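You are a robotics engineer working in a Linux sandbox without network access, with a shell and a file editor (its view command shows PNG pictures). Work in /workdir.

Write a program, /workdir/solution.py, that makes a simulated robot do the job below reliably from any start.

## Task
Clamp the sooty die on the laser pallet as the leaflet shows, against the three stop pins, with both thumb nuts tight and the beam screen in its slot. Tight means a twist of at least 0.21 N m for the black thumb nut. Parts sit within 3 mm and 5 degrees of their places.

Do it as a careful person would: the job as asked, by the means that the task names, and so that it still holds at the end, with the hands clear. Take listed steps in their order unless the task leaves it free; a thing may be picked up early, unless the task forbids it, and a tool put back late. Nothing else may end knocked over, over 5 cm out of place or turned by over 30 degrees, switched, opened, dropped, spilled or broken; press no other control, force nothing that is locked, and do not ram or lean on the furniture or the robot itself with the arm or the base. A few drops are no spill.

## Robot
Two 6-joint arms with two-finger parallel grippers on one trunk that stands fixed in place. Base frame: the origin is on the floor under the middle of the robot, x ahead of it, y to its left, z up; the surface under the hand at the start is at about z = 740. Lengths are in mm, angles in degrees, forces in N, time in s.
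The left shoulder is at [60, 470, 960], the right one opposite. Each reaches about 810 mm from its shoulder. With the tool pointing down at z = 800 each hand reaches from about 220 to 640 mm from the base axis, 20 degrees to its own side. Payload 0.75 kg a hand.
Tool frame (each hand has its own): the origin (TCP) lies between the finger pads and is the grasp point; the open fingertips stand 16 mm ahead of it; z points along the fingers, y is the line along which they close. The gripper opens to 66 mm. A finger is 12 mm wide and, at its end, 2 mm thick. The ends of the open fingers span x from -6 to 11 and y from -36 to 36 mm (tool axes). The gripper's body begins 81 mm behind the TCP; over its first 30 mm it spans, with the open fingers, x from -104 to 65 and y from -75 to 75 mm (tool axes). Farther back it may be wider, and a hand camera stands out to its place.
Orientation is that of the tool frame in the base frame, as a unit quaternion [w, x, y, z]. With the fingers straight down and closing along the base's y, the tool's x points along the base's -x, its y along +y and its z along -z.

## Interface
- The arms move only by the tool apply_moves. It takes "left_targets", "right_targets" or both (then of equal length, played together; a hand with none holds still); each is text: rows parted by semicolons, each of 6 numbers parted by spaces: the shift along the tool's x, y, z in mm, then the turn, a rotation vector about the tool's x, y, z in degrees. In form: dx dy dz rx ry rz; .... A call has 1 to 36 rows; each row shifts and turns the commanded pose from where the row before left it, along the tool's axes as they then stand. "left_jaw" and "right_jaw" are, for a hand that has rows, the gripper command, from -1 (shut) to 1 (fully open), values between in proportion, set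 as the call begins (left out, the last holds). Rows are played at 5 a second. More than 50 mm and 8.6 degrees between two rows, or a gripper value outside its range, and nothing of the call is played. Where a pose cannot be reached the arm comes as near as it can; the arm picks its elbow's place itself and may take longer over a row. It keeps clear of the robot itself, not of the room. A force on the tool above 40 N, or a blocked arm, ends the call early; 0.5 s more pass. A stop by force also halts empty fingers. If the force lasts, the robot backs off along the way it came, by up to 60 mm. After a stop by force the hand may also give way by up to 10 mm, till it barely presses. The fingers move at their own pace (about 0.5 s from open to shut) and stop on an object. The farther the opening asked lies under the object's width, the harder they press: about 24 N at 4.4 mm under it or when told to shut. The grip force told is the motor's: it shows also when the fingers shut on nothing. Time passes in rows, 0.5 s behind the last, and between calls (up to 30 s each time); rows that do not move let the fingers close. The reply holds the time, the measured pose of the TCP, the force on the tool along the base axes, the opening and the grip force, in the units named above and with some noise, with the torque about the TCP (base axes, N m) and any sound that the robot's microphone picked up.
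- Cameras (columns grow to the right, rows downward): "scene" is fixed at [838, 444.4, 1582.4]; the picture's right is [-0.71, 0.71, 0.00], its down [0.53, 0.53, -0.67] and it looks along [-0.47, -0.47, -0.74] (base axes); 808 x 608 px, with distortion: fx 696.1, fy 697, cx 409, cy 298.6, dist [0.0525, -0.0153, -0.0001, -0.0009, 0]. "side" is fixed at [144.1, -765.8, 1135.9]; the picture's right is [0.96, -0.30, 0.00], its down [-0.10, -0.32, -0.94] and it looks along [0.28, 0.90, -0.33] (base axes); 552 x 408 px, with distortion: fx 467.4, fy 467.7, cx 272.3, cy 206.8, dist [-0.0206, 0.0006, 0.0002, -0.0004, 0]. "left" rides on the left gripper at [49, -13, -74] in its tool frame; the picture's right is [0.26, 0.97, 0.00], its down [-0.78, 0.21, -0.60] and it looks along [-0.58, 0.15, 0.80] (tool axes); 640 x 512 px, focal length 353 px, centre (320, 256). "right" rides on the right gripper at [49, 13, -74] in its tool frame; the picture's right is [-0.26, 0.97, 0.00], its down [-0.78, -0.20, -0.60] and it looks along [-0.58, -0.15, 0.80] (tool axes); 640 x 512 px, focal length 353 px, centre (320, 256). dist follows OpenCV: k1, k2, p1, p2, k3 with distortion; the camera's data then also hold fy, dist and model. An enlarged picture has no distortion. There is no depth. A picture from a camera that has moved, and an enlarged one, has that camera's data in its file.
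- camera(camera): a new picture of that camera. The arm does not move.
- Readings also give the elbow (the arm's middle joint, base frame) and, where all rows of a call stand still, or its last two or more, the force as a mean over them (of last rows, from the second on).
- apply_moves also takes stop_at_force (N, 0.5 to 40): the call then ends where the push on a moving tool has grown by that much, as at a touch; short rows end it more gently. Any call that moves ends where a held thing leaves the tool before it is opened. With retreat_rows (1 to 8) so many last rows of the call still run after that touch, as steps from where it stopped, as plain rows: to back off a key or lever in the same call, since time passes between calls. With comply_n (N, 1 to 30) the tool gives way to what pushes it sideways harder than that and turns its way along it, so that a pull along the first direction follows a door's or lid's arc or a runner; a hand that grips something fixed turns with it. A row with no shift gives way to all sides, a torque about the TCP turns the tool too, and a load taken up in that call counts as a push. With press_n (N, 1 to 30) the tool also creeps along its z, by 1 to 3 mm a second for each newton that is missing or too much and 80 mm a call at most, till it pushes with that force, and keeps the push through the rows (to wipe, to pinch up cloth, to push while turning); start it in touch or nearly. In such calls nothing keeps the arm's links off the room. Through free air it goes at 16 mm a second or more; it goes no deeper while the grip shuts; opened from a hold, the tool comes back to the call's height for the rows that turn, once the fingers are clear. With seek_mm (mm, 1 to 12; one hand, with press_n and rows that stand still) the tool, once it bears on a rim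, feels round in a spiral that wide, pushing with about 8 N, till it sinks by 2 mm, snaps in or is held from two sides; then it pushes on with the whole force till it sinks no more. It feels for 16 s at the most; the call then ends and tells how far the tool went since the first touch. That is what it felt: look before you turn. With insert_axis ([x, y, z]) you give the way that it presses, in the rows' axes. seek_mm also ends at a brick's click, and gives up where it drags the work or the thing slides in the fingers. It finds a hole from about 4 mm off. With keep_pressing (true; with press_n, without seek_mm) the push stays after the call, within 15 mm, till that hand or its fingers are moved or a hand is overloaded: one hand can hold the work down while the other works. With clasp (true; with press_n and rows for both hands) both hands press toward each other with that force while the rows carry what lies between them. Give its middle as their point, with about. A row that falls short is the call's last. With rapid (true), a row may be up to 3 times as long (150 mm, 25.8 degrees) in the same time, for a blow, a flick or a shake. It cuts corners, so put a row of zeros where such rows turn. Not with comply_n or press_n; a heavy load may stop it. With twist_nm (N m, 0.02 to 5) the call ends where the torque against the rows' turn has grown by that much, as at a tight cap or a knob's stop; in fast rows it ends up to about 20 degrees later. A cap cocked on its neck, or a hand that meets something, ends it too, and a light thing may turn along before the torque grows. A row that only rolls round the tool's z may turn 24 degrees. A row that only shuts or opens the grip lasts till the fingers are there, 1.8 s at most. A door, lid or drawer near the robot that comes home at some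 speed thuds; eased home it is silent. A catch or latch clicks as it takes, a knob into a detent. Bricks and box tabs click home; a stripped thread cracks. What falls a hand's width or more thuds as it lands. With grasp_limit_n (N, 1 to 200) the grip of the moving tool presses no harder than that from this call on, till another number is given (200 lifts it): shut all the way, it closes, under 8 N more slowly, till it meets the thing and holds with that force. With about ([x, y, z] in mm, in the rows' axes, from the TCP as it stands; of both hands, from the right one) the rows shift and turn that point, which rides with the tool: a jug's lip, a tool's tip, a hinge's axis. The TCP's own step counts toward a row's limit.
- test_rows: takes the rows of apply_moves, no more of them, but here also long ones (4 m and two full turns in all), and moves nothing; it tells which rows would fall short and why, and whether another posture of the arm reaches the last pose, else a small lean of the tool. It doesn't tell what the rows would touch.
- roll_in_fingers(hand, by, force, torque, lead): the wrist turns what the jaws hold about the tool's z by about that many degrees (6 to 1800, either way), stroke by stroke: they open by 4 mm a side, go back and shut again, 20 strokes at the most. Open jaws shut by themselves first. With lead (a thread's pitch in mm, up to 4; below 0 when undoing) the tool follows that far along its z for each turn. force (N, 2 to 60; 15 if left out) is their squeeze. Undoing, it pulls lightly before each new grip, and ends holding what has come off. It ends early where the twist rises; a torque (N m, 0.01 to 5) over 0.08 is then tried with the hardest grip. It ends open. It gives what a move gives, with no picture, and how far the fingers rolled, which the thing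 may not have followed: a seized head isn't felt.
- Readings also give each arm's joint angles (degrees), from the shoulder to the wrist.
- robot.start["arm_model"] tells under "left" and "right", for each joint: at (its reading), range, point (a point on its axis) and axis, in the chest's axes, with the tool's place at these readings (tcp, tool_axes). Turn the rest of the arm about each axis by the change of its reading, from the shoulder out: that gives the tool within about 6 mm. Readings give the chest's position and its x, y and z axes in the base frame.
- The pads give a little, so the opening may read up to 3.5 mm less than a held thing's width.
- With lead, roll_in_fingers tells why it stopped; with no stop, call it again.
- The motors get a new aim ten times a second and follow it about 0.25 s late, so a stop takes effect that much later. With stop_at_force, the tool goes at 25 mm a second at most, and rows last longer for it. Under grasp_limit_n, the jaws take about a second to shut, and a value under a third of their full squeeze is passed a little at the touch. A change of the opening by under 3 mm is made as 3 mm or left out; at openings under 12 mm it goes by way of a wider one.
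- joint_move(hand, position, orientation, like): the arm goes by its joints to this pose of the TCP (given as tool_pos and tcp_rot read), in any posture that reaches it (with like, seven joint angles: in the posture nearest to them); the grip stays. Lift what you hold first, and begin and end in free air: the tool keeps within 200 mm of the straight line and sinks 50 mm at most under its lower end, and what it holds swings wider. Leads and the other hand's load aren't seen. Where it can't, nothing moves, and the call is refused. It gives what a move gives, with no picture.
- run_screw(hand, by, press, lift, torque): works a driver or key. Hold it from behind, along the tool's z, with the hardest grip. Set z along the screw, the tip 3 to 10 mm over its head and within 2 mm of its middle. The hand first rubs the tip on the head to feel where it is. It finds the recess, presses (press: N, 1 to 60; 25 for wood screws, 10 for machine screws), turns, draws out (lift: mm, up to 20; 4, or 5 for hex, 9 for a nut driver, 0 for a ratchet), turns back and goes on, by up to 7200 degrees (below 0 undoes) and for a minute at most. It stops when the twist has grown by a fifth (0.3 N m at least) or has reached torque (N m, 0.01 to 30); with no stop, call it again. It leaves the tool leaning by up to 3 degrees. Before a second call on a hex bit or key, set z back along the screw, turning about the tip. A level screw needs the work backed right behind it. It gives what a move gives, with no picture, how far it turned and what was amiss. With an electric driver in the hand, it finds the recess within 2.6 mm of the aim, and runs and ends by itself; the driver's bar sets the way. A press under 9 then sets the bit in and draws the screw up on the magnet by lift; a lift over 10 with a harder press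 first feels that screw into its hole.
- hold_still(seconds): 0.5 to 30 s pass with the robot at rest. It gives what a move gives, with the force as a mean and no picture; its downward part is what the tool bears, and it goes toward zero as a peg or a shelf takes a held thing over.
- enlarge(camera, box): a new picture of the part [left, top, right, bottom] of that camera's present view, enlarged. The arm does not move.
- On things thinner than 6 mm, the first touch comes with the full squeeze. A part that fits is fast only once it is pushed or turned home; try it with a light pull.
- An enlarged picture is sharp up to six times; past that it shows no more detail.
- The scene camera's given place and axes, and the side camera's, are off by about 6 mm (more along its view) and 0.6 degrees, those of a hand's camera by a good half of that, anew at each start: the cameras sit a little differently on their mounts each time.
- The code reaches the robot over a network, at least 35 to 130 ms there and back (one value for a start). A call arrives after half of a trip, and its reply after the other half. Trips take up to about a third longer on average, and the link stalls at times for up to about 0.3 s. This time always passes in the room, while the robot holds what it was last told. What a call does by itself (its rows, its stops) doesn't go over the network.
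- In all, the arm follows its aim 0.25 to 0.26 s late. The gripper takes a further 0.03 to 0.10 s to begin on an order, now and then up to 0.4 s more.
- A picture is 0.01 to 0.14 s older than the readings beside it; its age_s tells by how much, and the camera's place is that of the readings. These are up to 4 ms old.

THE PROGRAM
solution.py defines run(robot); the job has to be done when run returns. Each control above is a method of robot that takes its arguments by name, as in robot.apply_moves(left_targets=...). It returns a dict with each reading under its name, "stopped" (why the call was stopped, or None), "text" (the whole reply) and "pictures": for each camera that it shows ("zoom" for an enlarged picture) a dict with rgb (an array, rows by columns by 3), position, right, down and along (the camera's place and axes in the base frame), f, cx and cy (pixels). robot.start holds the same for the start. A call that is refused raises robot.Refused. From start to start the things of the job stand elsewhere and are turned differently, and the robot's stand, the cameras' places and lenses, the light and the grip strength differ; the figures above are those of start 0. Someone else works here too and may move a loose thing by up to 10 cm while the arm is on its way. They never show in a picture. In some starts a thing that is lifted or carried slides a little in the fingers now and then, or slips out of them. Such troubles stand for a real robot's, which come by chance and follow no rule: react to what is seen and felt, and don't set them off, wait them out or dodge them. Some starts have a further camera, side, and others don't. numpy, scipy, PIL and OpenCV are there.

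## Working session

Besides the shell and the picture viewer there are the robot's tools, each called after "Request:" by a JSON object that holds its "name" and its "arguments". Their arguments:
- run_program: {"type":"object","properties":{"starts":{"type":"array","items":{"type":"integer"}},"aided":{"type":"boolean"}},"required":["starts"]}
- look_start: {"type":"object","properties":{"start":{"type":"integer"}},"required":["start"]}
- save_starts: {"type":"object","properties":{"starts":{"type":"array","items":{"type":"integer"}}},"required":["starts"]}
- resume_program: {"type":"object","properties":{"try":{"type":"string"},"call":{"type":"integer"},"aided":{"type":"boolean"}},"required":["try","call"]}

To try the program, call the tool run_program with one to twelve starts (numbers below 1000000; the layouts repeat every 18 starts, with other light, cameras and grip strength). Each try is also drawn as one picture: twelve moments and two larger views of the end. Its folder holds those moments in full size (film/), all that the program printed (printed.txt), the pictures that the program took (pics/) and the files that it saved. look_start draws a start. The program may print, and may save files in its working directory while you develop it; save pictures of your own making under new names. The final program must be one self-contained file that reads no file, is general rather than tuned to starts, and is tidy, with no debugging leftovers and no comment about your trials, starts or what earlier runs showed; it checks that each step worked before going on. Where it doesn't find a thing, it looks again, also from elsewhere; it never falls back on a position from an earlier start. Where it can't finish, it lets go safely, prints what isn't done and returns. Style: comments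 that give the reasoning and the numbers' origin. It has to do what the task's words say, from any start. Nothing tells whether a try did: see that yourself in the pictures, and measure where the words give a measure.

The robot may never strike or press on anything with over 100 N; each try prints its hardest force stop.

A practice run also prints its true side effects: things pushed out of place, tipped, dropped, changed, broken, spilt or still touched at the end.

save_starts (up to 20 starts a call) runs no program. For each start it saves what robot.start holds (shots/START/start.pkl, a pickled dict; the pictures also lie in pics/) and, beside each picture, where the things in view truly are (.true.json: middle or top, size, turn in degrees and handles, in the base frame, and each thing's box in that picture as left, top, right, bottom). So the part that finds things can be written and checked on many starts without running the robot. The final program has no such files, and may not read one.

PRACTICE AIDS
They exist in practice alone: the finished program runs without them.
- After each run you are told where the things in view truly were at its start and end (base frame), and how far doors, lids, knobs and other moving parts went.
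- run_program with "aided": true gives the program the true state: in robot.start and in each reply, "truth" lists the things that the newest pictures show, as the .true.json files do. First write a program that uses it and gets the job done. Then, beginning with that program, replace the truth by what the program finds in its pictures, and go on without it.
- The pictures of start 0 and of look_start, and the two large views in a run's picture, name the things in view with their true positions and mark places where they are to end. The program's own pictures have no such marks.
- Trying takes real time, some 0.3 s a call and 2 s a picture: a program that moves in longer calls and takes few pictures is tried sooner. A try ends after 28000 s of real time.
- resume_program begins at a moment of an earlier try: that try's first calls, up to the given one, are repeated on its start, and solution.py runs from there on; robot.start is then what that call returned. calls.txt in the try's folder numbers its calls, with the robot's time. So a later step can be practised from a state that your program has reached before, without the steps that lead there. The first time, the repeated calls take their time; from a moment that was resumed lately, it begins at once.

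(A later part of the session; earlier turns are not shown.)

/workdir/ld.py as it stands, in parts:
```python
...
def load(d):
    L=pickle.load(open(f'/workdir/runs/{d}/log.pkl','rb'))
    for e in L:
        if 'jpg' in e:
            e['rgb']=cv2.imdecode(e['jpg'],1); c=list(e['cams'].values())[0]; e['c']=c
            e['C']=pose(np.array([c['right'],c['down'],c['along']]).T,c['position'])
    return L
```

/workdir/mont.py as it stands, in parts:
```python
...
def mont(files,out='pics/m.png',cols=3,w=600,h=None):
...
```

```bash
cd /workdir; cat src/20_view.py; cat exp/base.py
```

```text
# ---------------------------------------------------------------------------
# Pictures, and the fit of a shape's edges to them.
# ---------------------------------------------------------------------------

class View:
    """A picture without distortion, the camera's pose, and the fingers in front of it."""

    def __init__(self, picture, camera=None):
        rgb = np.asarray(picture["rgb"], np.uint8)
        self.f, self.centre = float(picture["f"]), np.array([picture["cx"], picture["cy"]], float)
        if picture.get("dist") is not None:
            K = np.array([[self.f, 0, self.centre[0]], [0, self.f, self.centre[1]], [0, 0, 1]])
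            lens = K.copy()
            lens[1, 1] = picture.get("fy", self.f)
            rgb = cv2.undistort(rgb, lens, np.asarray(picture["dist"], float), None, K)
        self.rgb = rgb
        self.size = np.array(rgb.shape[1::-1])
        self.smooth = cv2.GaussianBlur(rgb.astype(np.float32), (0, 0), 0.7)
        axes = np.array([picture["right"], picture["down"], picture["along"]], float).T
        self.stated = pose(Rotation.from_matrix(axes).as_matrix(), picture["position"])
        self.camera = self.stated if camera is None else camera
        self.fingers = []       # (shape, pose in the camera's frame)
        self._slopes = {}

    def project(self, points):
        p = apply(inv(self.camera), points)
        return p[..., :2] / np.maximum(p[..., 2:], 1e-3) * self.f + self.centre - PIXEL_MIDDLE

    def rays(self, pixels):
        p = (np.asarray(pixels, float) + PIXEL_MIDDLE - self.centre) / self.f
        return np.concatenate([p, np.ones(p.shape[:-1] + (1,))], -1) @ self.camera[:3, :3].T

    def on_level(self, pixels, z):
        rays, eye = self.rays(pixels), self.camera[:3, 3]
        return eye + rays * ((z - eye[2]) / np.minimum(rays[..., 2:], -1e-3))

    def inside(self, pixels, margin=2):
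        return ((pixels >= margin) & (pixels < self.size - 1 - margin)).all(-1)

    def sees(self, points, others=(), grow=1.0):
        """Which points are in the picture, hidden neither by the fingers nor by the others."""
        points = np.atleast_2d(points)
        seen = self.inside(self.project(points), 3)
        covers = [(s, self.camera @ T, 1.0) for s, T in self.fingers] + [(s, T, grow) for s, T in others]
        for shape, T, extra in covers:
            if seen.any():
                back = inv(T)
                seen[seen] = ~shape.hides(apply(back, points[seen]), apply(back, self.camera[:3, 3]), extra)
        return seen

    def slopes(self, blur):
        """The structure tensor (xx, xy, yy) of the colours, scaled to a step's height."""
        if blur not in self._slopes:
            soft = cv2.GaussianBlur(self.smooth, (0, 0), blur)
            gx, gy = (cv2.Sobel(soft, cv2.CV_32F, i, 1 - i) * (blur * 2.5 / 8) for i in (1, 0))
            self._slopes[blur] = np.dstack([(gx * gx).mean(2), (gx * gy).mean(2), (gy * gy).mean(2)])
        return self._slopes[blur]

    def colours(self, pixels):
        pixels = np.asarray(pixels, np.float32)
        flat = pixels.reshape(len(pixels), -1, 2)
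        found = cv2.remap(self.smooth, flat, None, cv2.INTER_LINEAR, borderMode=cv2.BORDER_REPLICATE)
        return found.reshape(pixels.shape[:-1] + (3,))


PIXEL_MIDDLE = 0.5      # cx and cy count from the picture's corner, arrays from a pixel's middle
FAINT_EDGE = 2.0        # grey levels a pixel; the cameras' grain stays under it


def visible_edges(view, shape, T, others=(), spacing=3.0):
    """Edge points of the shape at T, about spacing pixels apart, and their normals in the picture."""
    points, tangents = shape.outline(apply(inv(T), view.camera[:3, 3]))
    points, tangents = apply(T, points), tangents @ T[:3, :3].T
    pixels = view.project(points)
    along = view.project(points + 0.05 * tangents) - pixels
    stretch = norm(along) / 0.05 * min(shape.pitch, 1.5)
    keep = np.diff(np.floor(np.r_[0, np.cumsum(np.minimum(stretch / spacing, 1))])) > 0
    if keep.any():
        keep[keep] = view.sees(points[keep], others)
    return points[keep], unit(along[keep])[:, ::-1] * (1, -1)


def pixel_jacobian(view, points, pivot):
    """Pixels per mm and per degree of a small motion about the pivot pose, along its axes."""
    p = apply(inv(view.camera), points)
    lens = np.zeros((len(p), 2, 3))
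    lens[:, 0, 0] = lens[:, 1, 1] = view.f / p[:, 2]
    lens[:, :, 2] = -view.f * p[:, :2] / p[:, 2:] ** 2
    axes = pivot[:3, :3].T
    motion = np.concatenate([np.broadcast_to(axes, (len(p), 3, 3)),
                             np.cross(axes, (points - pivot[:3, 3])[:, None]) * DEG], 1)
    return lens @ view.camera[:3, :3].T @ motion.transpose(0, 2, 1)


def edge_peaks(view, pixels, normals, reach):
    """Along each normal: the offsets of the colour steps found there, and their steepness."""
    s = np.arange(-reach - 2, reach + 3, dtype=float)
    tangents = normals[:, ::-1] * (-1, 1)
    grid = (pixels[:, None, None] + s[None, :, None, None] * normals[:, None, None]
            + np.array([-1.3, 0, 1.3])[None, None, :, None] * tangents[:, None, None])
    profile = view.colours(grid).mean(2)
    steep = norm(profile[:, 2:] - profile[:, :-2]) / (2 * np.sqrt(3))
    a, b, c = steep[:, :-2], steep[:, 1:-1], steep[:, 2:]
    peak = (b > a) & (b >= c) & (b > FAINT_EDGE)
    offsets = s[2:-2] + 0.5 * (a - c) / np.minimum(a - 2 * b + c, -1e-6)
    return np.where(peak, offsets, 1e3), np.where(peak, b, 0)


class Fit:
    """The result of a fit: the pose, the share of edge points that lie on edges, their number."""

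    def __init__(self, T, share=0.0, count=0, spread=None):
        self.pose, self.share, self.count = T, share, count
        self.spread = np.eye(6) * 1e4 if spread is None else spread


def fit_edges(views, shape, T, doubt, others=(), pivot=None, reaches=(8, 4, 2), anchor=None):
    """Move the shape from T until its edges lie on the pictures' edges.

    doubt is the standard deviation of the pose anchor (T if left out), along and about the
    axes of the pose pivot (the anchor itself if left out); it holds what the pictures leave open.
    """
    anchor = T if anchor is None else anchor
    pivot = anchor if pivot is None else pivot
    prior = np.diag(np.asarray(doubt, float) ** -2.0)
    to_anchor = inv(pivot) @ anchor
    result = Fit(T)
    for reach in reaches:
        frame = T @ inv(to_anchor)
        away = step_between(pivot, frame)
        rows, offsets, weights = [], [], []
        for view in views:
            points, normals = visible_edges(view, shape, T, others)
            if len(points):
                o, steep = edge_peaks(view, view.project(points), normals, int(reach) + 1)
                rows.append(np.einsum("ni,nij->nj", normals, pixel_jacobian(view, points, frame)))
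                offsets.append(o)
                weights.append(steep / (steep + 3 * FAINT_EDGE))
        if sum(map(len, rows)) < 8:
            return Fit(T)
        J, offsets, weights = np.vstack(rows), np.vstack(offsets), np.vstack(weights)
        x = np.zeros(6)
        for width in np.geomspace(reach * 0.7, max(reach * 0.25, 0.6), 7):
            # Each point is drawn to the steps near it, softly at first and then only to the nearest.
            miss = offsets - (J @ x)[:, None]
            pull = weights * np.exp(-0.5 * np.minimum((miss / width) ** 2, 60))
            total = pull.sum(1)
            aim = (pull * miss).sum(1) / np.maximum(total, 1e-9)
            # Neighbouring points err together: about eight of them count as one.
            w = total / (total + 0.15) / (8 * max(width, 0.5) ** 2)
            information = J.T @ (J * w[:, None]) + prior
            x += np.linalg.solve(information, J.T @ (w * aim) - prior @ (away + x))
        T = stepped(frame, x) @ to_anchor
        on_edge = np.abs(offsets - (J @ x)[:, None]).min(1) < 1.0
        result = Fit(T, on_edge.mean(), int(on_edge.sum()), np.linalg.inv(information))
    return result


def edge_score(view, pixels, normals, blur):
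    """How well each set of pixels (the last two axes) lies on edges across the normals: 0 to 1."""
    ij = np.rint(pixels).astype(int)
    inside = view.inside(ij, 0)
    s = view.slopes(blur)[np.clip(ij[..., 1], 0, view.size[1] - 1), np.clip(ij[..., 0], 0, view.size[0] - 1)]
    nx, ny = normals[..., 0], normals[..., 1]
    across = s[..., 0] * nx * nx + 2 * s[..., 1] * nx * ny + s[..., 2] * ny * ny
    total = s[..., 0] + s[..., 2]
    aligned = (across / (total + 1e-6)) ** 4
    return (inside * aligned * total / (total + 12.0 ** 2)).mean(-1)


def search_edges(view, shape, T, doubt, others=(), pivot=None, tries=4):
    """Poses within the doubt of T that match the picture best, by a narrowing random search."""
    pivot = T if pivot is None else pivot
    points, normals = visible_edges(view, shape, T, others, spacing=5.0)
    if len(points) < 8:
        return [T]
    pick = np.linspace(0, len(points) - 1, min(len(points), 200)).astype(int)
    points, normals = points[pick], normals[pick]
    local = apply(inv(pivot), points)
    doubt = np.asarray(doubt, float)
    J = pixel_jacobian(view, points, pivot) * doubt
    gram = np.einsum("nij,nik->jk", J, J) / len(J)
    gains, modes = np.linalg.eigh(gram)
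    gains = np.sqrt(np.maximum(gains, 1e-9))      # pixels moved by one deviation of each mode
    rng = np.random.default_rng(0)
    seeds, blur = np.zeros((1, 6)), float(np.clip(np.ceil(gains[-1] / 7), 1, 8))
    spread, number = np.ones(6) * 1.2, 4000
    while True:
        z = seeds[np.arange(number) % len(seeds)] + rng.normal(size=(number, 6)) * spread
        z[:len(seeds)] = seeds
        x = z @ modes.T * doubt
        turns = Rotation.from_rotvec(x[:, 3:] * DEG).as_matrix()
        moved = apply(pivot, local @ turns.transpose(0, 2, 1) + x[:, None, :3])
        score = edge_score(view, view.project(moved), normals, blur) - 0.004 * (z * z).sum(1)
        best = []
        for k in np.argsort(-score)[:400]:
            if all(norm((z[k] - z[j]) * gains) > 1.5 * blur for j in best):
                best.append(k)
                if len(best) == 12:
                    break
        seeds = z[best]
        if blur == 1 and number < 4000:
            return [stepped(pivot, x[k]) @ inv(pivot) @ T for k in best[:tries]]
        spread, number = np.minimum(1.2 * blur / gains, 0.7), 1800
        blur = max(float(np.floor(blur * 0.65)), 1.0)


def locate(views, shape, T, doubt, others=(), pivot=None, tries=3):
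    """Search round T in the first view, then fit in all of them; the best fit wins."""
    fits = [fit_edges(views, shape, start, doubt, others, pivot, (5, 3, 2), T)
            for start in [T] + search_edges(views[0], shape, T, doubt, others, pivot, tries)]
    return max(fits, key=lambda fit: fit.share * fit.count ** 0.5)
import numpy as np, cv2, time, pickle
from scipy.spatial.transform import Rotation as Rot
D=np.pi/180
def q2R(q): return Rot.from_quat([q[1],q[2],q[3],q[0]]).as_matrix()
def Rx(a): c,s=np.cos(a*D),np.sin(a*D); return np.array([[1,0,0],[0,c,-s],[0,s,c]])
def Ry(a): c,s=np.cos(a*D),np.sin(a*D); return np.array([[c,0,s],[0,1,0],[-s,0,c]])
def Rz(a): c,s=np.cos(a*D),np.sin(a*D); return np.array([[c,-s,0],[s,c,0],[0,0,1]])
def pose(R,p):
    T=np.eye(4); T[:3,:3]=R; T[:3,3]=p; return T
def inv(T): return pose(T[:3,:3].T,-T[:3,:3].T@T[:3,3])
SG={'left':-1,'right':1}
LT=199.7
def fk(side,q):
    s=SG[side]; A=Rz(s*q[0]); B=A@Ry(q[1]+q[2]); R=B@Rz(s*q[3])@Ry(q[4])@Rz(s*q[5])
    p=np.array([60,-s*470,960.])+A@Ry(q[1])@[60,0,300]+B[:,2]*300+R[:,2]*LT
    return pose(R,p)
def ik(side,T,near=None):
    s=SG[side]; w=T[:3,3]-T[:3,2]*LT-[60,-s*470,960.]
    az=np.arctan2(w[1],w[0])/D; r=np.hypot(w[0],w[1]); d=np.hypot(r,w[2]); a=np.hypot(60,300); b=300
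    if d>a+b-0.01: return None
    bend=np.arccos((d*d-a*a-b*b)/(2*a*b))/D; off=np.arctan2(60,300)/D
    up=np.arctan2(r,w[2])/D-np.arccos((a*a+d*d-b*b)/(2*a*d))/D
    q1=up-off; q2=bend+off
    M=(Rz(az)@Ry(q1+q2)).T@T[:3,:3]
    q4=np.arccos(np.clip(M[2,2],-1,1))/D; q3=np.arctan2(M[1,2],M[0,2])/D; q5=np.arctan2(M[2,1],-M[2,0])/D
    return np.array([s*az,q1,q2,s*q3,q4,s*q5])
def joints(r,side):
    j=r[side+'_joint angles']; return np.array([j[0],j[1]]+list(j[3:]))
def tool(r,side): return pose(q2R(r[side+'_tcp_rot']),r[side+'_tool_pos'])
def row(A,B):
    d=inv(A)@B; return np.r_[d[:3,3],Rot.from_matrix(d[:3,:3]).as_rotvec(degrees=True)]
def down(yaw=0,tilt=0,az=0):
    return Rz(az)@Ry(-tilt)@Rz(-az)@Rz(yaw)@Ry(180)
class Bot:
    def __init__(s,robot):
        s.r=robot; s.last=robot.start; s.log=[]; s.t0=time.time()
        s.cmd={h:tool(robot.start,h) for h in SG}; s.n=0
    def rec(s,kind,r,**k):
        e={a:b for a,b in r.items() if a not in('pictures',)}; e.update(k); e['kind']=kind; e['cmd']={h:s.cmd[h].copy() for h in SG}; e['wall']=time.time()-s.t0
        e['cams']={c:{a:b for a,b in p.items() if a!='rgb'} for c,p in r.get('pictures',{}).items()}
        s.n+=1; e['n']=s.n; s.log.append(e)
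    def go(s,hold=0,jaw={},**tg):
        opts={k:tg.pop(k) for k in list(tg) if k not in SG}
        qs={h:(ik(h,s.cmd[h]), ik(h,t) if np.ndim(t)==2 else np.array(t,float)) for h,t in tg.items()}
        for n in range(1,37):
            P={h:[s.cmd[h]]+[fk(h,a+(b-a)*(i+1)/n) for i in range(n)] for h,(a,b) in qs.items()}
            rows={h:np.array([row(p[i],p[i+1]) for i in range(n)]+[np.zeros(6)]*hold) for h,p in P.items()}
            if all(np.linalg.norm(x[:,:3],axis=1).max()<40 and np.linalg.norm(x[:,3:],axis=1).max()<8.4 for x in rows.values()): break
        kw={h+'_targets':';'.join(' '.join('%.4f'%v for v in x) for x in rows[h]) for h in rows}
        for h,j in jaw.items(): kw[h+'_jaw']=j
        r=s.r.apply_moves(**kw,**opts)
        for h in P: s.cmd[h]=P[h][-1]
        s.last=r; s.rec('move',r,opts=opts)
        if r['stopped']: print('STOPPED',r['stopped'])
        return r
    def pic(s,cam,box=None,**k):
        r=s.r.camera(camera=cam) if box is None else s.r.enlarge(camera=cam,box=box)
        s.rec('pic',r,cam=cam,read={a:b for a,b in s.last.items() if a!='pictures'},**k)
        p=r['pictures'][cam if box is None else 'zoom']; s.log[-1]['jpg']=cv2.imencode('.png',p['rgb'])[1]
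        return p
    def dump(s): pickle.dump(s.log,open('log.pkl','wb'))
```

```bash
cd /workdir; cat dv.py ld.py mont.py t3.py t7.py exp/e2.py; ls runs; ls start0/pics shots/0 shots/0/pics
```

```text
exec(open('/workdir/ld.py').read())
for f in ('00_head','10_geom','20_view'): exec(open(f'/workdir/src/{f}.py').read())
def mkview(e):
    p=dict(e['c']); p['rgb']=e['rgb']; return View(p)
def draw(view,items,others=(),k=1,im=None):
    if im is None: im=cv2.resize(view.rgb[:,:,::-1],None,fx=k,fy=k,interpolation=cv2.INTER_CUBIC).copy()
    for sh,T in items:
        pts,n=visible_edges(view,sh,T,others)
        if not len(pts): continue
        px=view.project(pts); o,_=edge_peaks(view,px,n,3); good=np.abs(o).min(1)<1
        for u,g in zip(px,good): cv2.circle(im,tuple(np.rint((u+.5)*k-.5).astype(int).tolist()),1 if k>1 else 0,(0,255,0) if g else (255,0,255),-1)
    return im
from scipy.spatial import cKDTree
def bundle(factory,params,free,obs,iters=3,doubt=(3,3,3,2,2,2),reaches=(4,2,2),prior=1.0):
    """obs: list of [views, T, others]; refines params and poses"""
    params=dict(params)
    for it in range(iters):
        sh=factory(**params); shs=[factory(**{**params,k:params[k]+0.05}) for k in free]
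        H=np.eye(len(free))/prior**2; g=np.zeros(len(free)); rs=[]
        for o in obs:
            views,T,others=o[:3]; dbt=o[3] if len(o)>3 else doubt
            f=fit_edges(views,sh,T,dbt,others,reaches=reaches); o[1]=T=f.pose; A=[];B=[];r=[]
            for v in views:
                pts,n=visible_edges(v,sh,T,others)
                if len(pts)<5: continue
                px=v.project(pts); off,st=edge_peaks(v,px,n,3); k=np.abs(off).argmin(1); off=off[np.arange(len(k)),k]; ok=np.abs(off)<1.5
                pts,n,px,off=pts[ok],n[ok],px[ok],off[ok]
                if len(pts)<5: continue
                eye=apply(inv(T),v.camera[:3,3]); loc=apply(inv(T),pts); cols=[]
                for s2 in shs:
                    p2,_=s2.outline(eye); dd,j=cKDTree(p2).query(loc); cols.append(((v.project(apply(T,p2[j]))-px)*n).sum(1)/0.05*(dd<0.2))
                A.append(np.einsum('ni,nij->nj',n,pixel_jacobian(v,pts,T))); B.append(np.array(cols).T); r.append(off)
            if not A: continue
            A,B,r=np.vstack(A),np.vstack(B),np.concatenate(r); w=1/(1+(r/0.4)**2)/np.sqrt(8)/.5; rs.append(r)
            A,B,r=A*w[:,None],B*w[:,None],r*w; Hi=np.linalg.inv(A.T@A+np.diag(np.array(dbt,float)**-2))
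            H+=B.T@B-B.T@A@Hi@A.T@B; g+=B.T@r-B.T@A@Hi@A.T@r
        d=np.linalg.solve(H,g)
        for k,x in zip(free,d): params[k]+=x
        r=np.concatenate(rs); print('rms %.3f n %d'%(r.std(),len(r)),{k:round(float(params[k]),2) for k in free})
    print('sd',np.sqrt(np.diag(np.linalg.inv(H))).round(2))
    return params
exec(open('/workdir/exp/base.py').read())
from mont import mont
np.set_printoptions(precision=2,suppress=True,linewidth=200)
def load(d):
    L=pickle.load(open(f'/workdir/runs/{d}/log.pkl','rb'))
    for e in L:
        if 'jpg' in e:
            e['rgb']=cv2.imdecode(e['jpg'],1); c=list(e['cams'].values())[0]; e['c']=c
            e['C']=pose(np.array([c['right'],c['down'],c['along']]).T,c['position'])
    return L
import cv2,glob,numpy as np,sys
def mont(files,out='pics/m.png',cols=3,w=600,h=None):
    ims=[]
    for x in files:
        im=cv2.imread(x) if isinstance(x,str) else x
        hh=h or int(w*0.8); k=min(w/im.shape[1],hh/im.shape[0])
        im=cv2.resize(im,None,fx=k,fy=k,interpolation=cv2.INTER_AREA)[:hh,:w]
        c=np.zeros((hh,w,3),np.uint8); c[:im.shape[0],:im.shape[1]]=im
        if isinstance(x,str): cv2.putText(c,x.split('/')[-1][:-4],(4,16),0,0.55,(0,255,255),1)
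        ims.append(c)
    while len(ims)%cols: ims.append(ims[0]*0)
    cv2.imwrite(out,np.vstack([np.hstack(ims[i:i+cols]) for i in range(0,len(ims),cols)]))
if __name__=='__main__': mont(sys.argv[3:],cols=int(sys.argv[1]),w=int(sys.argv[2]))
exec(open('dv.py').read())
def pallet_shape(r=5.3,hx=32,sy=50,px=22.4,py=6.4,sx=52.5,sw=3.4,sl=60.4,h=20):
    s=Shape(1.5).box((-62.5,-120,-h),(62.5,120,0))
    for c in ((hx,24,0),(hx,-24,0),(0,sy,0),(0,100,0),(0,-100,0)): s.circle(np.array(c,float),r)
    for y in (24,-24): s.rectangle((-px,y-py),(px,y+py),0)
    s.rectangle((sx-sw,-sl),(sx+sw,sl),0)
    for y in (70,-70): s.lathe([(4,0),(4,62),(3,63)],(0,y,0))
    return s
def finger_shape(sg):
    pts=[(x,sg*y,z) for x,y,z in [(-4,0,16),(8.5,0,16),(-4,2,16),(8.5,2,16),(-22,4,-38),(26,4,-30),(-22,28,-38),(26,26,-30),(-22,7,-70),(26,7,-70),(-22,29,-70),(26,29,-70)]]
    s=Shape(); s.solids.append(Solid(pts))
    s.solids.append(Solid([(x,sg*y,z) for x,z in [(22,-26),(31,-34),(32,-42),(29,-50),(22,-54)] for y in (4,29)]))
    return s
FING={s:finger_shape(s) for s in (1,-1)}
def set_fingers(v,e):
    h=e['cam']; w=e['read'][h+'_gripper_width']
    M=pose(rot_vec([-31.06,-24.0,72.35] if h=='left' else [-25.72,-33.28,100.83]),[49,-13 if h=='left' else 13,-74])
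    v.fingers=[(FING[s],inv(M)@shift(0,s*w/2,0)) for s in (1,-1)]
    return M
if __name__=='__main__':
  PAL=pallet_shape(); out={}; ims=[]
  for d,P in (('005_start11',(474,30)),('005_start12',(524,30)),('005_start7',(474,30))):
    L=load(d); TP=shift(P[0],P[1],772); res=[]
    for e in L:
        if e.get('tag') in('pallet','play'):
            v=mkview(e); M=set_fingers(v,e); Tt=v.stated@inv(M); t0=time.time()
            f=locate([v],PAL,TP,(6,6,6,2.5,2.5,2.5),pivot=Tt@shift(0,0,-60))
            true=TP@inv(f.pose)@Tt
            res.append(dict(h=e['cam'],tag=e['tag'],read=Tt,true=true,share=f.share,count=f.count,n=e['n'],spread=f.spread,cmd=e['cmd'][e['cam']],M=M))
            if d=='005_start11':
                print(e['cam'],e['tag'],'%.2f %d %.1fs'%(f.share,f.count,time.time()-t0),step_between(Tt,true),ik(e['cam'],Tt).round(0))
                if len(ims)<6 and e['tag']=='pallet': ims.append(draw(v,[(PAL,f.pose)]))
    out[d]=res
  pickle.dump(out,open('cal.pkl','wb')); mont(ims,cols=3,w=640)
exec(open('dv.py').read())
MN={'left':pose(rot_vec([-31.06,-24.0,72.35]),[49,-13,-74]),'right':pose(rot_vec([-25.72,-33.28,100.83]),[49,13,-74])}
def fac(w,xa,xb,y0,y1,xc,xd,y2,y3,xe,y4):
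    s=Shape(0.7)
    for g in (1,-1):
        s.wedge([(x,g*(w/2+y),16) for x,y in ((xa,y0),(xb,y0),(xb,y1),(xa,y1))],[(x,g*(w/2+y),-14) for x,y in ((xc,y4),(xd,y2),(xe,y3),(xc,y3))])
    return s
p=dict(xa=-2.5,xb=7.5,y0=0,y1=1.5,xc=-14,xd=19,y2=3,y3=16,xe=19,y4=3)
O=[]
for d in ('005_start11','005_start12','005_start7'):
    for e in load(d):
        if e.get('tag')=='fingerzoom':
            v=mkview(e); v.camera=MN[e['cam']]; O.append([v,np.eye(4),e['read'][e['cam']+'_gripper_width'],d,e['cam']])
O=[o for o in O if o[2]>15]
ims=[]
for o in O:
    if o[2]>60:
        f=locate([o[0]],fac(o[2],**p),np.eye(4),(4,4,4,.3,.3,.3),pivot=MN[o[4]]); T=f.pose; print(f.share,step_between(np.eye(4),T))
    o[1]=T
# per-observation opening: wrap the factory
free=['xa','y1','xc','xd','y2','y3','y4']
for it in range(6):
    H=np.eye(len(free))/9; g=np.zeros(len(free)); rs=[]
    for o in O:
        v,T,w=o[:3]; sh=fac(w,**p); dbt=np.array((4,4,4,.3,.3,.3))
        T=o[1]=fit_edges([v],sh,T,dbt,pivot=MN[o[4]],anchor=np.eye(4),reaches=(12,6) if it<2 else (4,2)).pose
        pts,n=visible_edges(v,sh,T); px=v.project(pts); R=14 if it<2 else 5 if it<4 else 2
        off,st=edge_peaks(v,px,n,R); k=(np.abs(off)/(st+1)).argmin(1); off=off[np.arange(len(k)),k]; ok=(np.abs(off)<R)&(st[np.arange(len(k)),k]>5)
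        pts,n,px,off=pts[ok],n[ok],px[ok],off[ok]; eye=apply(inv(T),v.camera[:3,3]); loc=apply(inv(T),pts); cols=[]
        for k in free:
            p2,_=fac(w,**{**p,k:p[k]+.05,**({'xe':p['xe']+.05} if k=='xd' else {})}).outline(eye); dd,j=cKDTree(p2).query(loc); cols.append(((v.project(apply(T,p2[j]))-px)*n).sum(1)/.05*(dd<.2))
        A=np.einsum('ni,nij->nj',n,pixel_jacobian(v,pts,T)); B=np.array(cols).T; wt=1/np.sqrt(1+(off/(R/4))**2); A,B,r=A*wt[:,None],B*wt[:,None],off*wt
        Hi=np.linalg.inv(A.T@A+np.diag(dbt**-2.)*4); H+=B.T@B-B.T@A@Hi@A.T@B; g+=B.T@r-B.T@A@Hi@A.T@r; rs.append(off)
    for k,x in zip(free,np.linalg.solve(H,g)): p[k]+=x
    p['xe']=p['xd']
    print(np.concatenate(rs).std(),{k:round(float(x),2) for k,x in p.items()})
for o in O: print(o[3:],o[2],step_between(MN[o[4]],inv(o[1])@MN[o[4]]),(inv(o[1])@MN[o[4]])[:3,3])
mont([draw(o[0],[(fac(o[2],**p),o[1])]) for o in O[0:24:4]],cols=3,w=640)
CAM={'left':pose(np.array([[0.26,0.97,0],[-0.78,0.21,-0.60],[-0.58,0.15,0.80]]).T,[49,-13,-74]),'right':pose(np.array([[-0.26,0.97,0],[-0.78,-0.2,-0.60],[-0.58,-0.15,0.80]]).T,[49,13,-74])}
def proj(T,p,f=353,c=(320,256)):
    v=T[:3,:3].T@(np.array(p)-T[:3,3]); return v[:2]/v[2]*f+c
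def ok(h,T):
    q=ik(h,T)
    return q is not None and q[2]>25 and q[1]<66 and 12<q[4]<120 and abs(q[3])<100 and abs(q[5])<165
def run(robot):
    b=Bot(robot); tr=robot.start['truth']; rng=np.random.default_rng(int(abs(robot.start['left_tool_pos'][0])*10))
    P=np.array([t for t in tr if t['name']=='laser pallet'][0]['centre']); P[2]=772
    park={'left':pose(down(0),[300,400,1000]),'right':pose(down(0),[300,-400,1000])}
    b.go(**park)
    for h in SG:
        s=SG[h]; az=np.arctan2(P[1]+s*470,P[0]-60)/D
        b.go(**{h:pose(down(0,10,az),P+[-60,-s*60,180])})
        k=0
        while k<26:
            yaw=rng.uniform(-150,150)+az; tilt=rng.uniform(-10,40); R=down(yaw,tilt,az+rng.uniform(-50,50))
            ray=R@CAM[h][:3,:3]@np.array([0,-0.38,1.]); 
            if ray[2]>-0.6: continue
            hz=rng.uniform(160,270); c=P+np.r_[rng.uniform(-25,25),rng.uniform(-50,50),0]+ray/ray[2]*hz
            T=pose(R,c-R@CAM[h][:3,3])
            body=np.array([[x,y,z] for x in(-104,65) for y in(-75,75) for z in (-81,)]+[[-160,0,-100],[0,36,16],[0,-36,16]])@R.T+T[:3,3]
            if not ok(h,T) or body[:,2].min()<868 or ((body[:,0]-P[0]-90)*1.39+740>body[:,2]).any(): continue
            k+=1
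            q0=ik(h,b.cmd[h]); q1=ik(h,T)
            if min(fk(h,q0+(q1-q0)*u)[2,3] for u in np.linspace(0,1,9))<880: k-=1; continue
            b.go(**{h:T},hold=3); b.pic(h,tag='pallet')
            if k in(5,15):
                for d in (0.8,1.6,0.8,0,-0.8,-1.6,-0.8,0):
                    b.go(**{h:q1+d*np.array([.5,1.2,-.7,1,-1,1.5])},hold=2); b.pic(h,tag='play')
        b.go(**{h:pose(down(0,10,az),P+[-60,-s*60,200])})
        b.go(**{h:park[h]})
        print('wall',time.time()-b.t0)
        b.go(**{h:pose(down(-s*90,0),[440,-s*420,900])})
        for j in (1,0.5,0,-0.4,-0.7,-1):
            b.go(**{h:b.cmd[h]},hold=5,jaw={h:j}); b.pic(h,tag='finger'); b.pic(h,[180,120,460,344],tag='fingerzoom')
        b.go(**{h:park[h]},jaw={h:1})
    for t in tr:
        if t['name'] in('laser pallet','cream kit board','pallet leaflet') or 'size' not in t: continue
        c=np.array(t['centre']); h='left' if c[1]-P[1]>-20 else 'right'; s=SG[h]
        az=np.arctan2(c[1]+s*470,c[0]-60)/D
        R=down(az,10,az); ray=R@CAM[h][:3,:3]@np.array([0,-0.3,1.])
        T=pose(R,c+ray/ray[2]*(950-c[2])-R@CAM[h][:3,3])
        if not ok(h,T): continue
        o='left' if h=='right' else 'right'
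        if np.abs(b.cmd[o]-park[o]).max()>1: b.go(**{o:pose(b.cmd[o][:3,:3],b.cmd[o][:3,3]+[-30,0,70])}); b.go(**{o:park[o]})
        b.go(**{h:T},hold=3); b.pic(h,tag='part',thing=t)
        u=proj(T@CAM[h],c); w=max(80,max(t['size'])*1.4)
        b.pic(h,[int(max(0,u[0]-w)),int(max(0,u[1]-w*.8)),int(u[0]+w),int(u[1]+w*.8)],tag='partzoom',thing=t)
    b.go(**{h:pose(b.cmd[h][:3,:3],b.cmd[h][:3,3]+[-30,0,70])}); b.go(**park)
    S=robot.start['pictures']['side']; h='right' if S['position'][1]<0 else 'left'
    c=np.array([330,-SG[h]*250,1000.]); v=c-S['position']; v/=np.linalg.norm(v); r=np.cross(v,[0,0,1]); r/=np.linalg.norm(r); z=np.cross(v,r)
    for R in (np.array([np.cross(r,z),r,z]).T,np.array([r,np.cross(z,r),z]).T,np.array([-r,np.cross(z,-r),z]).T):
        T=pose(R,c+z*90)
        if ok(h,T):
            b.go(**{h:T},hold=3); C=pose(np.array([S['right'],S['down'],S['along']]).T,S['position']); u=proj(C,c,S['f'],(S['cx'],S['cy'])); w=S['f']*190/np.linalg.norm(c-S['position'])
            try: b.pic('side',[int(u[0]-w),int(u[1]-w*.75),int(u[0]+w),int(u[1]+w*.75)],tag='grip')
            except robot.Refused as e: print(e)
    print('wall',time.time()-b.t0)
    b.dump()
002_start10
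003_start0
004_start0
004_start13
004_start5
005_start0
005_start11
005_start12
005_start13
005_start7
005_start8
shots/0:
pics
start.pkl

shots/0/pics:
000_left.json
000_left.png
000_left.true.json
000_right.json
000_right.png
000_right.true.json
000_scene.json
000_scene.png
000_scene.true.json
000_side.json
000_side.png
000_side.true.json

start0/pics:
000_left.json
000_left.png
000_right.json
000_right.png
000_scene.json
000_scene.png
000_side.json
000_side.png
```

View /workdir/start0/pics/000_scene.png

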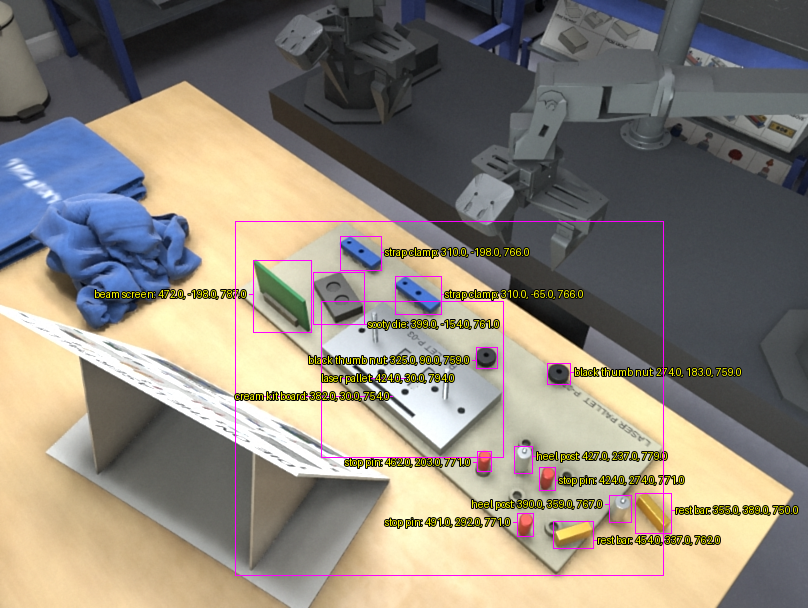

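```bash
cd /workdir; ls pics; ls runs/003_start0 runs/003_start0/pics | head -60; cat all_truth.txt | head -60
```

```text
m.png
m2.png
scenes0.png
scenes1.png
scenes2.png
runs/003_start0:
calls.txt
film
film.png
pics
printed.txt
solution.py

runs/003_start0/pics:
000_left.json
000_left.png
000_right.json
000_right.png
000_scene.json
000_scene.png
000_side.json
000_side.png
START 0 ['scene', 'right', 'left', 'side'] [ 838.   444.4 1582.4] [328.5, 133.0, 1018.8] [317.5, -156.7, 1072.7]
    beam screen [472, -198, 787] -90.0 0 [752.0, 822.0]
    black thumb nut [274, 183, 759] -128.0 0 [752.0, 767.0]
    black thumb nut [325, 90, 759] -14.0 0 [752.0, 767.0]
    cream kit board [382, 30, 754] -90.0 0 [740.0, 768.0]
    heel post [390, 359, 767] 8.0 0 [740.0, 793.0]
    heel post [427, 237, 779] -55.0 0 [752.0, 805.0]
    laser pallet [424, 30, 794] -90.0 0 [752.0, 835.0]
    rest bar [355, 389, 750] 165.0 0 [740.0, 761.0]
    rest bar [454, 337, 762] -117.0 0 [752.0, 773.0]
    sooty die [399, -154, 761] 73.0 0 [752.0, 770.0]
    stop pin [424, 274, 771] -54.0 0 [752.0, 790.0]
    stop pin [462, 203, 771] -90.0 0 [752.0, 790.0]
    stop pin [491, 292, 771] -36.0 0 [752.0, 790.0]
    strap clamp [310, -198, 766] -90.0 0 [760.0, 772.0]
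    strap clamp [310, -65, 766] -90.0 0 [760.0, 772.0]
START 1 ['scene', 'right', 'left', 'side'] [-187.  -372.8 1343.4] [344.3, 237.5, 1020.8] [283.1, -63.7, 1061.9]
    beam screen [522, -148, 787] -90.0 0 [752.0, 822.0]
    black thumb nut [337, 108, 759] 51.0 0 [752.0, 767.0]
    black thumb nut [399, 234, 759] -154.0 0 [752.0, 767.0]
    cream kit board [432, 80, 754] -90.0 0 [740.0, 768.0]
    heel post [423, 357, 779] 89.0 0 [752.0, 805.0]
    heel post [497, 452, 767] 1.0 0 [740.0, 793.0]
    laser pallet [474, 80, 794] -90.0 0 [752.0, 835.0]
    pallet leaflet [710, 108, 873] -92.0 0 [740.0, 1005.0]
    rest bar [372, 378, 762] -118.0 0 [752.0, 773.0]
    rest bar [426, 309, 762] 175.0 0 [752.0, 773.0]
    sooty die [446, -100, 761] 149.0 0 [752.0, 770.0]
    stop pin [461, 268, 771] -35.0 0 [752.0, 790.0]
    stop pin [483, 396, 771] -93.0 0 [752.0, 790.0]
    stop pin [552, 440, 759] 62.0 0 [740.0, 778.0]
    strap clamp [360, -148, 766] -90.0 0 [760.0, 772.0]
    strap clamp [360, -15, 766] -90.0 0 [760.0, 772.0]
START 2 ['scene', 'right', 'left', 'side'] [ 209.6  661.2 1467.7] [342.2, 91.2, 1033.7] [317.2, -158.0, 1076.6]
    beam screen [522, -248, 787] -90.0 0 [752.0, 822.0]
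    black thumb nut [316, 115, 759] 59.0 0 [752.0, 767.0]
    black thumb nut [319, 4, 759] -96.0 0 [752.0, 767.0]
    cream kit board [432, -20, 754] -90.0 0 [740.0, 768.0]
    heel post [453, 316, 767] -160.0 0 [740.0, 793.0]
    heel post [547, 357, 767] -130.0 0 [740.0, 793.0]
    laser pallet [474, -20, 794] -90.0 0 [752.0, 835.0]
    rest bar [355, 327, 746] 9.0 90 [740.0, 752.0]
    rest bar [426, 192, 762] 158.0 0 [752.0, 773.0]
    sooty die [439, -269, 761] 20.0 0 [752.0, 770.0]
    stop pin [503, 345, 759] 63.0 0 [740.0, 778.0]
    stop pin [531, 133, 771] 6.0 0 [752.0, 790.0]
    stop pin [555, 249, 759] 136.0 0 [740.0, 778.0]
    strap clamp [360, -248, 766] -90.0 0 [760.0, 772.0]
    strap clamp [360, -115, 766] -90.0 0 [760.0, 772.0]
START 3 ['scene', 'right', 'left', 'side'] [  30.1 -263.6 1606.4] [354.0, 223.3, 1063.0] [348.6, -61.3, 994.6]
    beam screen [472, -148, 787] -90.0 0 [752.0, 822.0]
    black thumb nut [271, 218, 759] -18.0 0 [752.0, 767.0]
    black thumb nut [313, 136, 759] 113.0 0 [752.0, 767.0]
    cream kit board [382, 80, 754] -90.0 0 [740.0, 768.0]
    heel post [421, 458, 767] 159.0 0 [740.0, 793.0]
    heel post [454, 291, 779] -37.0 0 [752.0, 805.0]
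    laser pallet [424, 80, 794] -90.0 0 [752.0, 835.0]
    pallet leaflet [694, -20, 873] -99.0 0 [740.0, 1005.0]
    rest bar [368, 456, 750] 142.0 0 [740.0, 761.0]
    rest bar [370, 337, 762] -13.0 0 [752.0, 773.0]
```

```bash
cd /workdir; cat > t8.py <<'E'
exec(open('dv.py').read())
L=load('005_start11')
ims=[e['rgb'][:,:,::-1] for e in L if e.get('tag')=='partzoom']
mont(ims,cols=4,w=480,out='pics/m.png')
import pickle
s=pickle.load(open('shots/1/start.pkl','rb'))
print({k:v['rgb'].shape for k,v in s['pictures'].items()})
E
python t8.py; ls runs/002_start10/pics
```

```text
{'scene': (608, 808, 3), 'right': (512, 640, 3), 'left': (512, 640, 3), 'side': (408, 552, 3)}
000_left.json
000_left.png
000_right.json
000_right.png
000_scene.json
000_scene.png
000_side.json
000_side.png
001_zoom.json
001_zoom.png
002_zoom.json
002_zoom.png
003_zoom.json
003_zoom.png
004_zoom.json
004_zoom.png
005_zoom.json
005_zoom.png
006_zoom.json
006_zoom.png
007_zoom.json
007_zoom.png
008_zoom.json
008_zoom.png
009_zoom.json
009_zoom.png
010_zoom.json
010_zoom.png
011_zoom.json
011_zoom.png
012_zoom.json
012_zoom.png
013_left.json
013_left.png
```

View /workdir/pics/m.png

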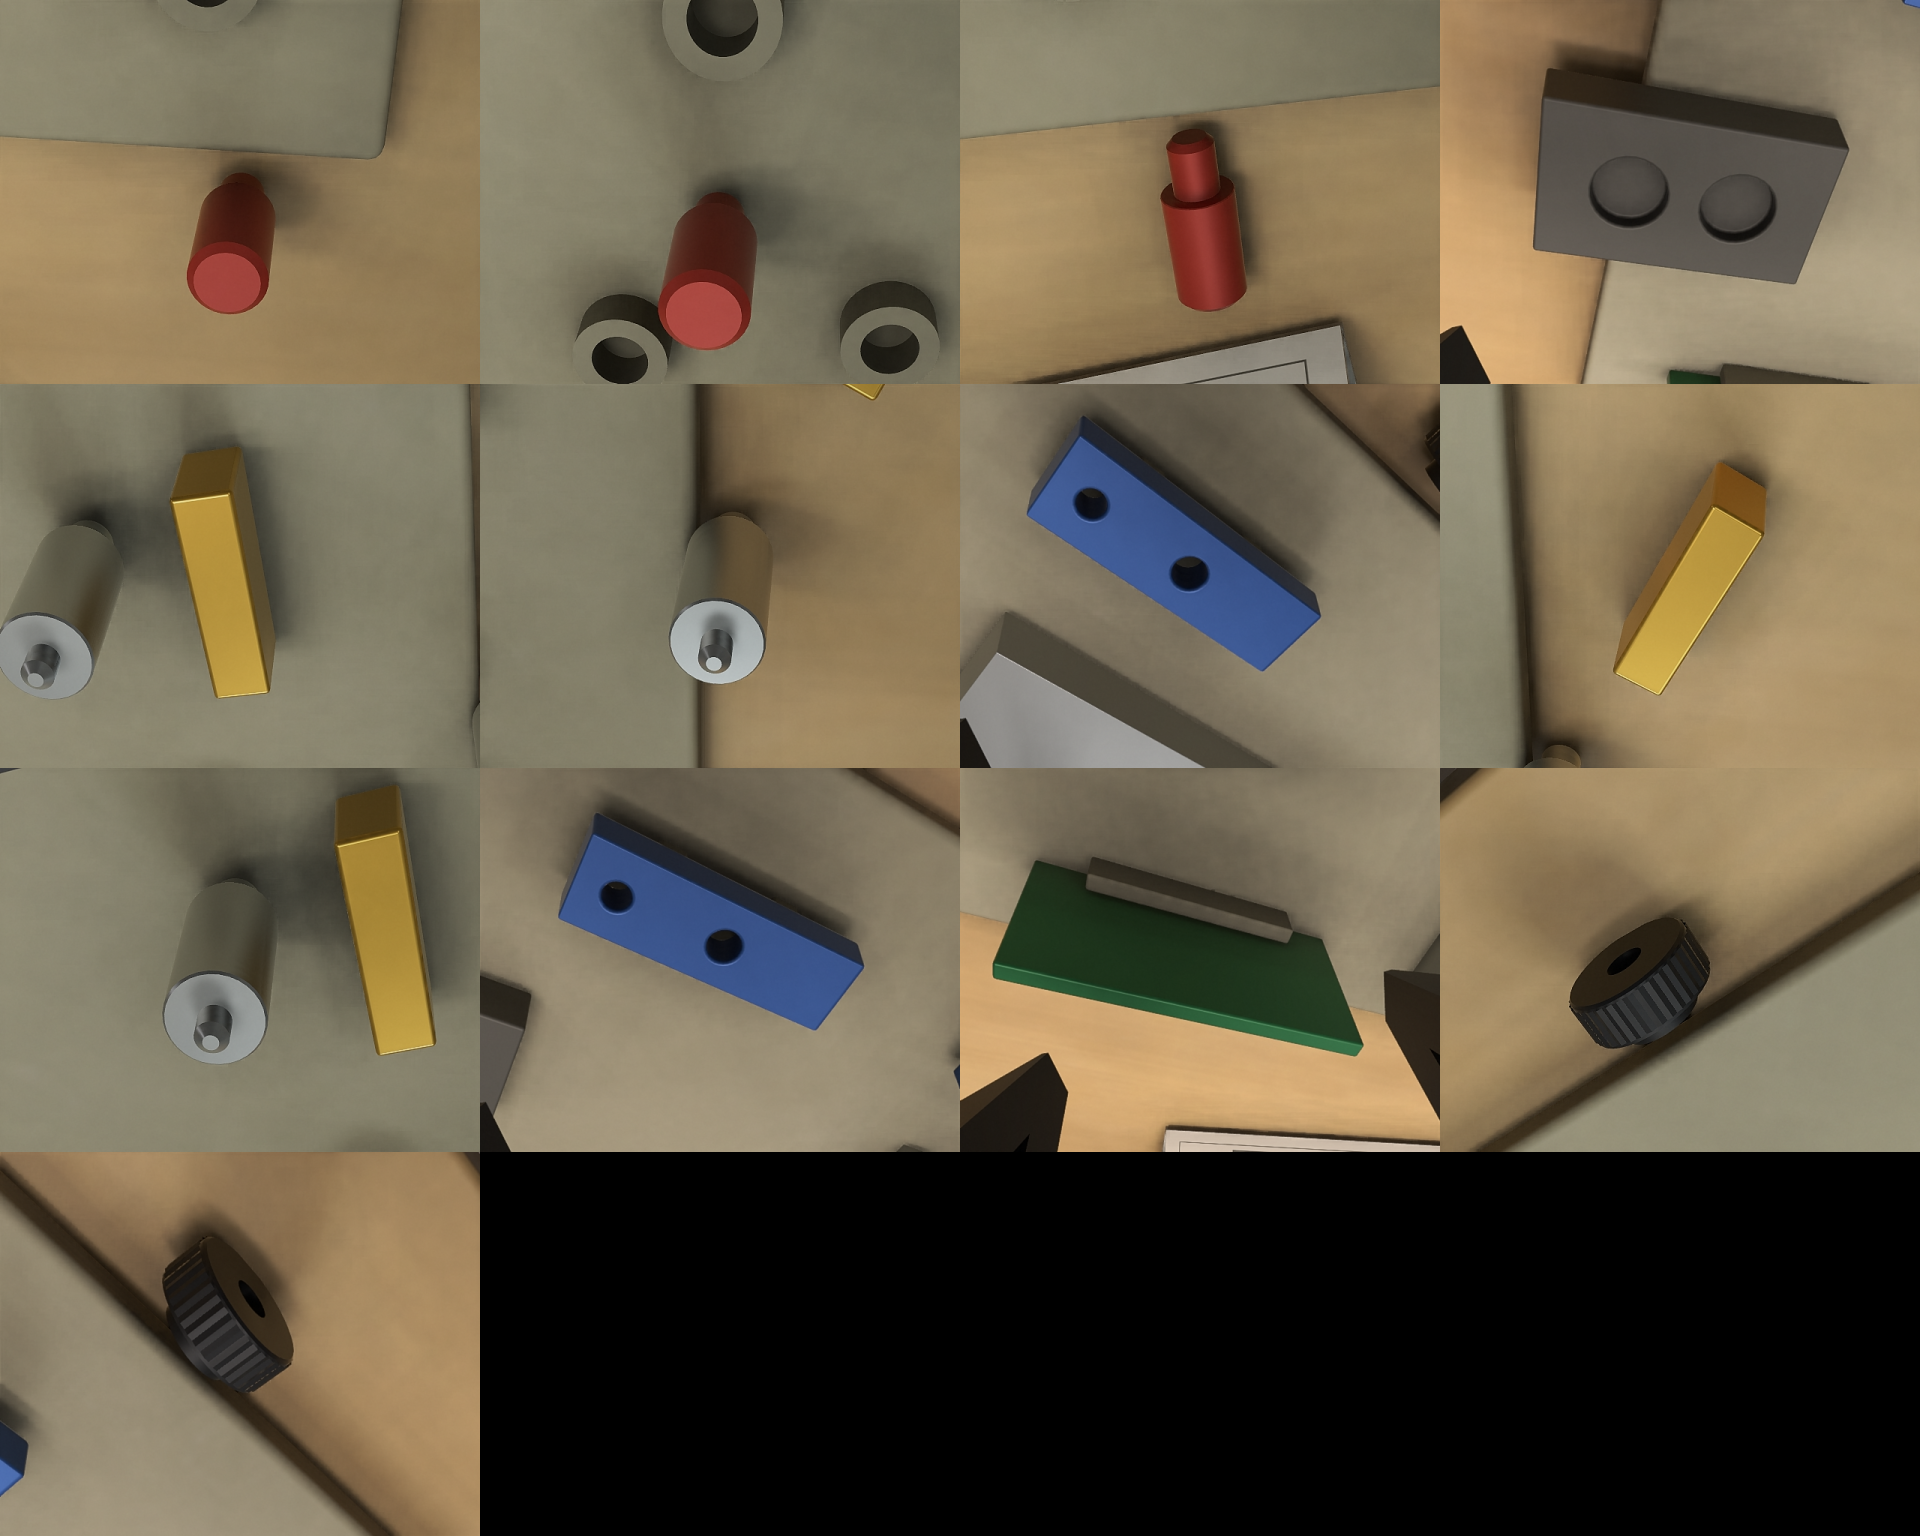

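```bash
cd /workdir; python mont.py 4 480 runs/002_start10/pics/00[1-9]_zoom.png runs/002_start10/pics/01[0-2]_zoom.png
```

```text
(no output)
```

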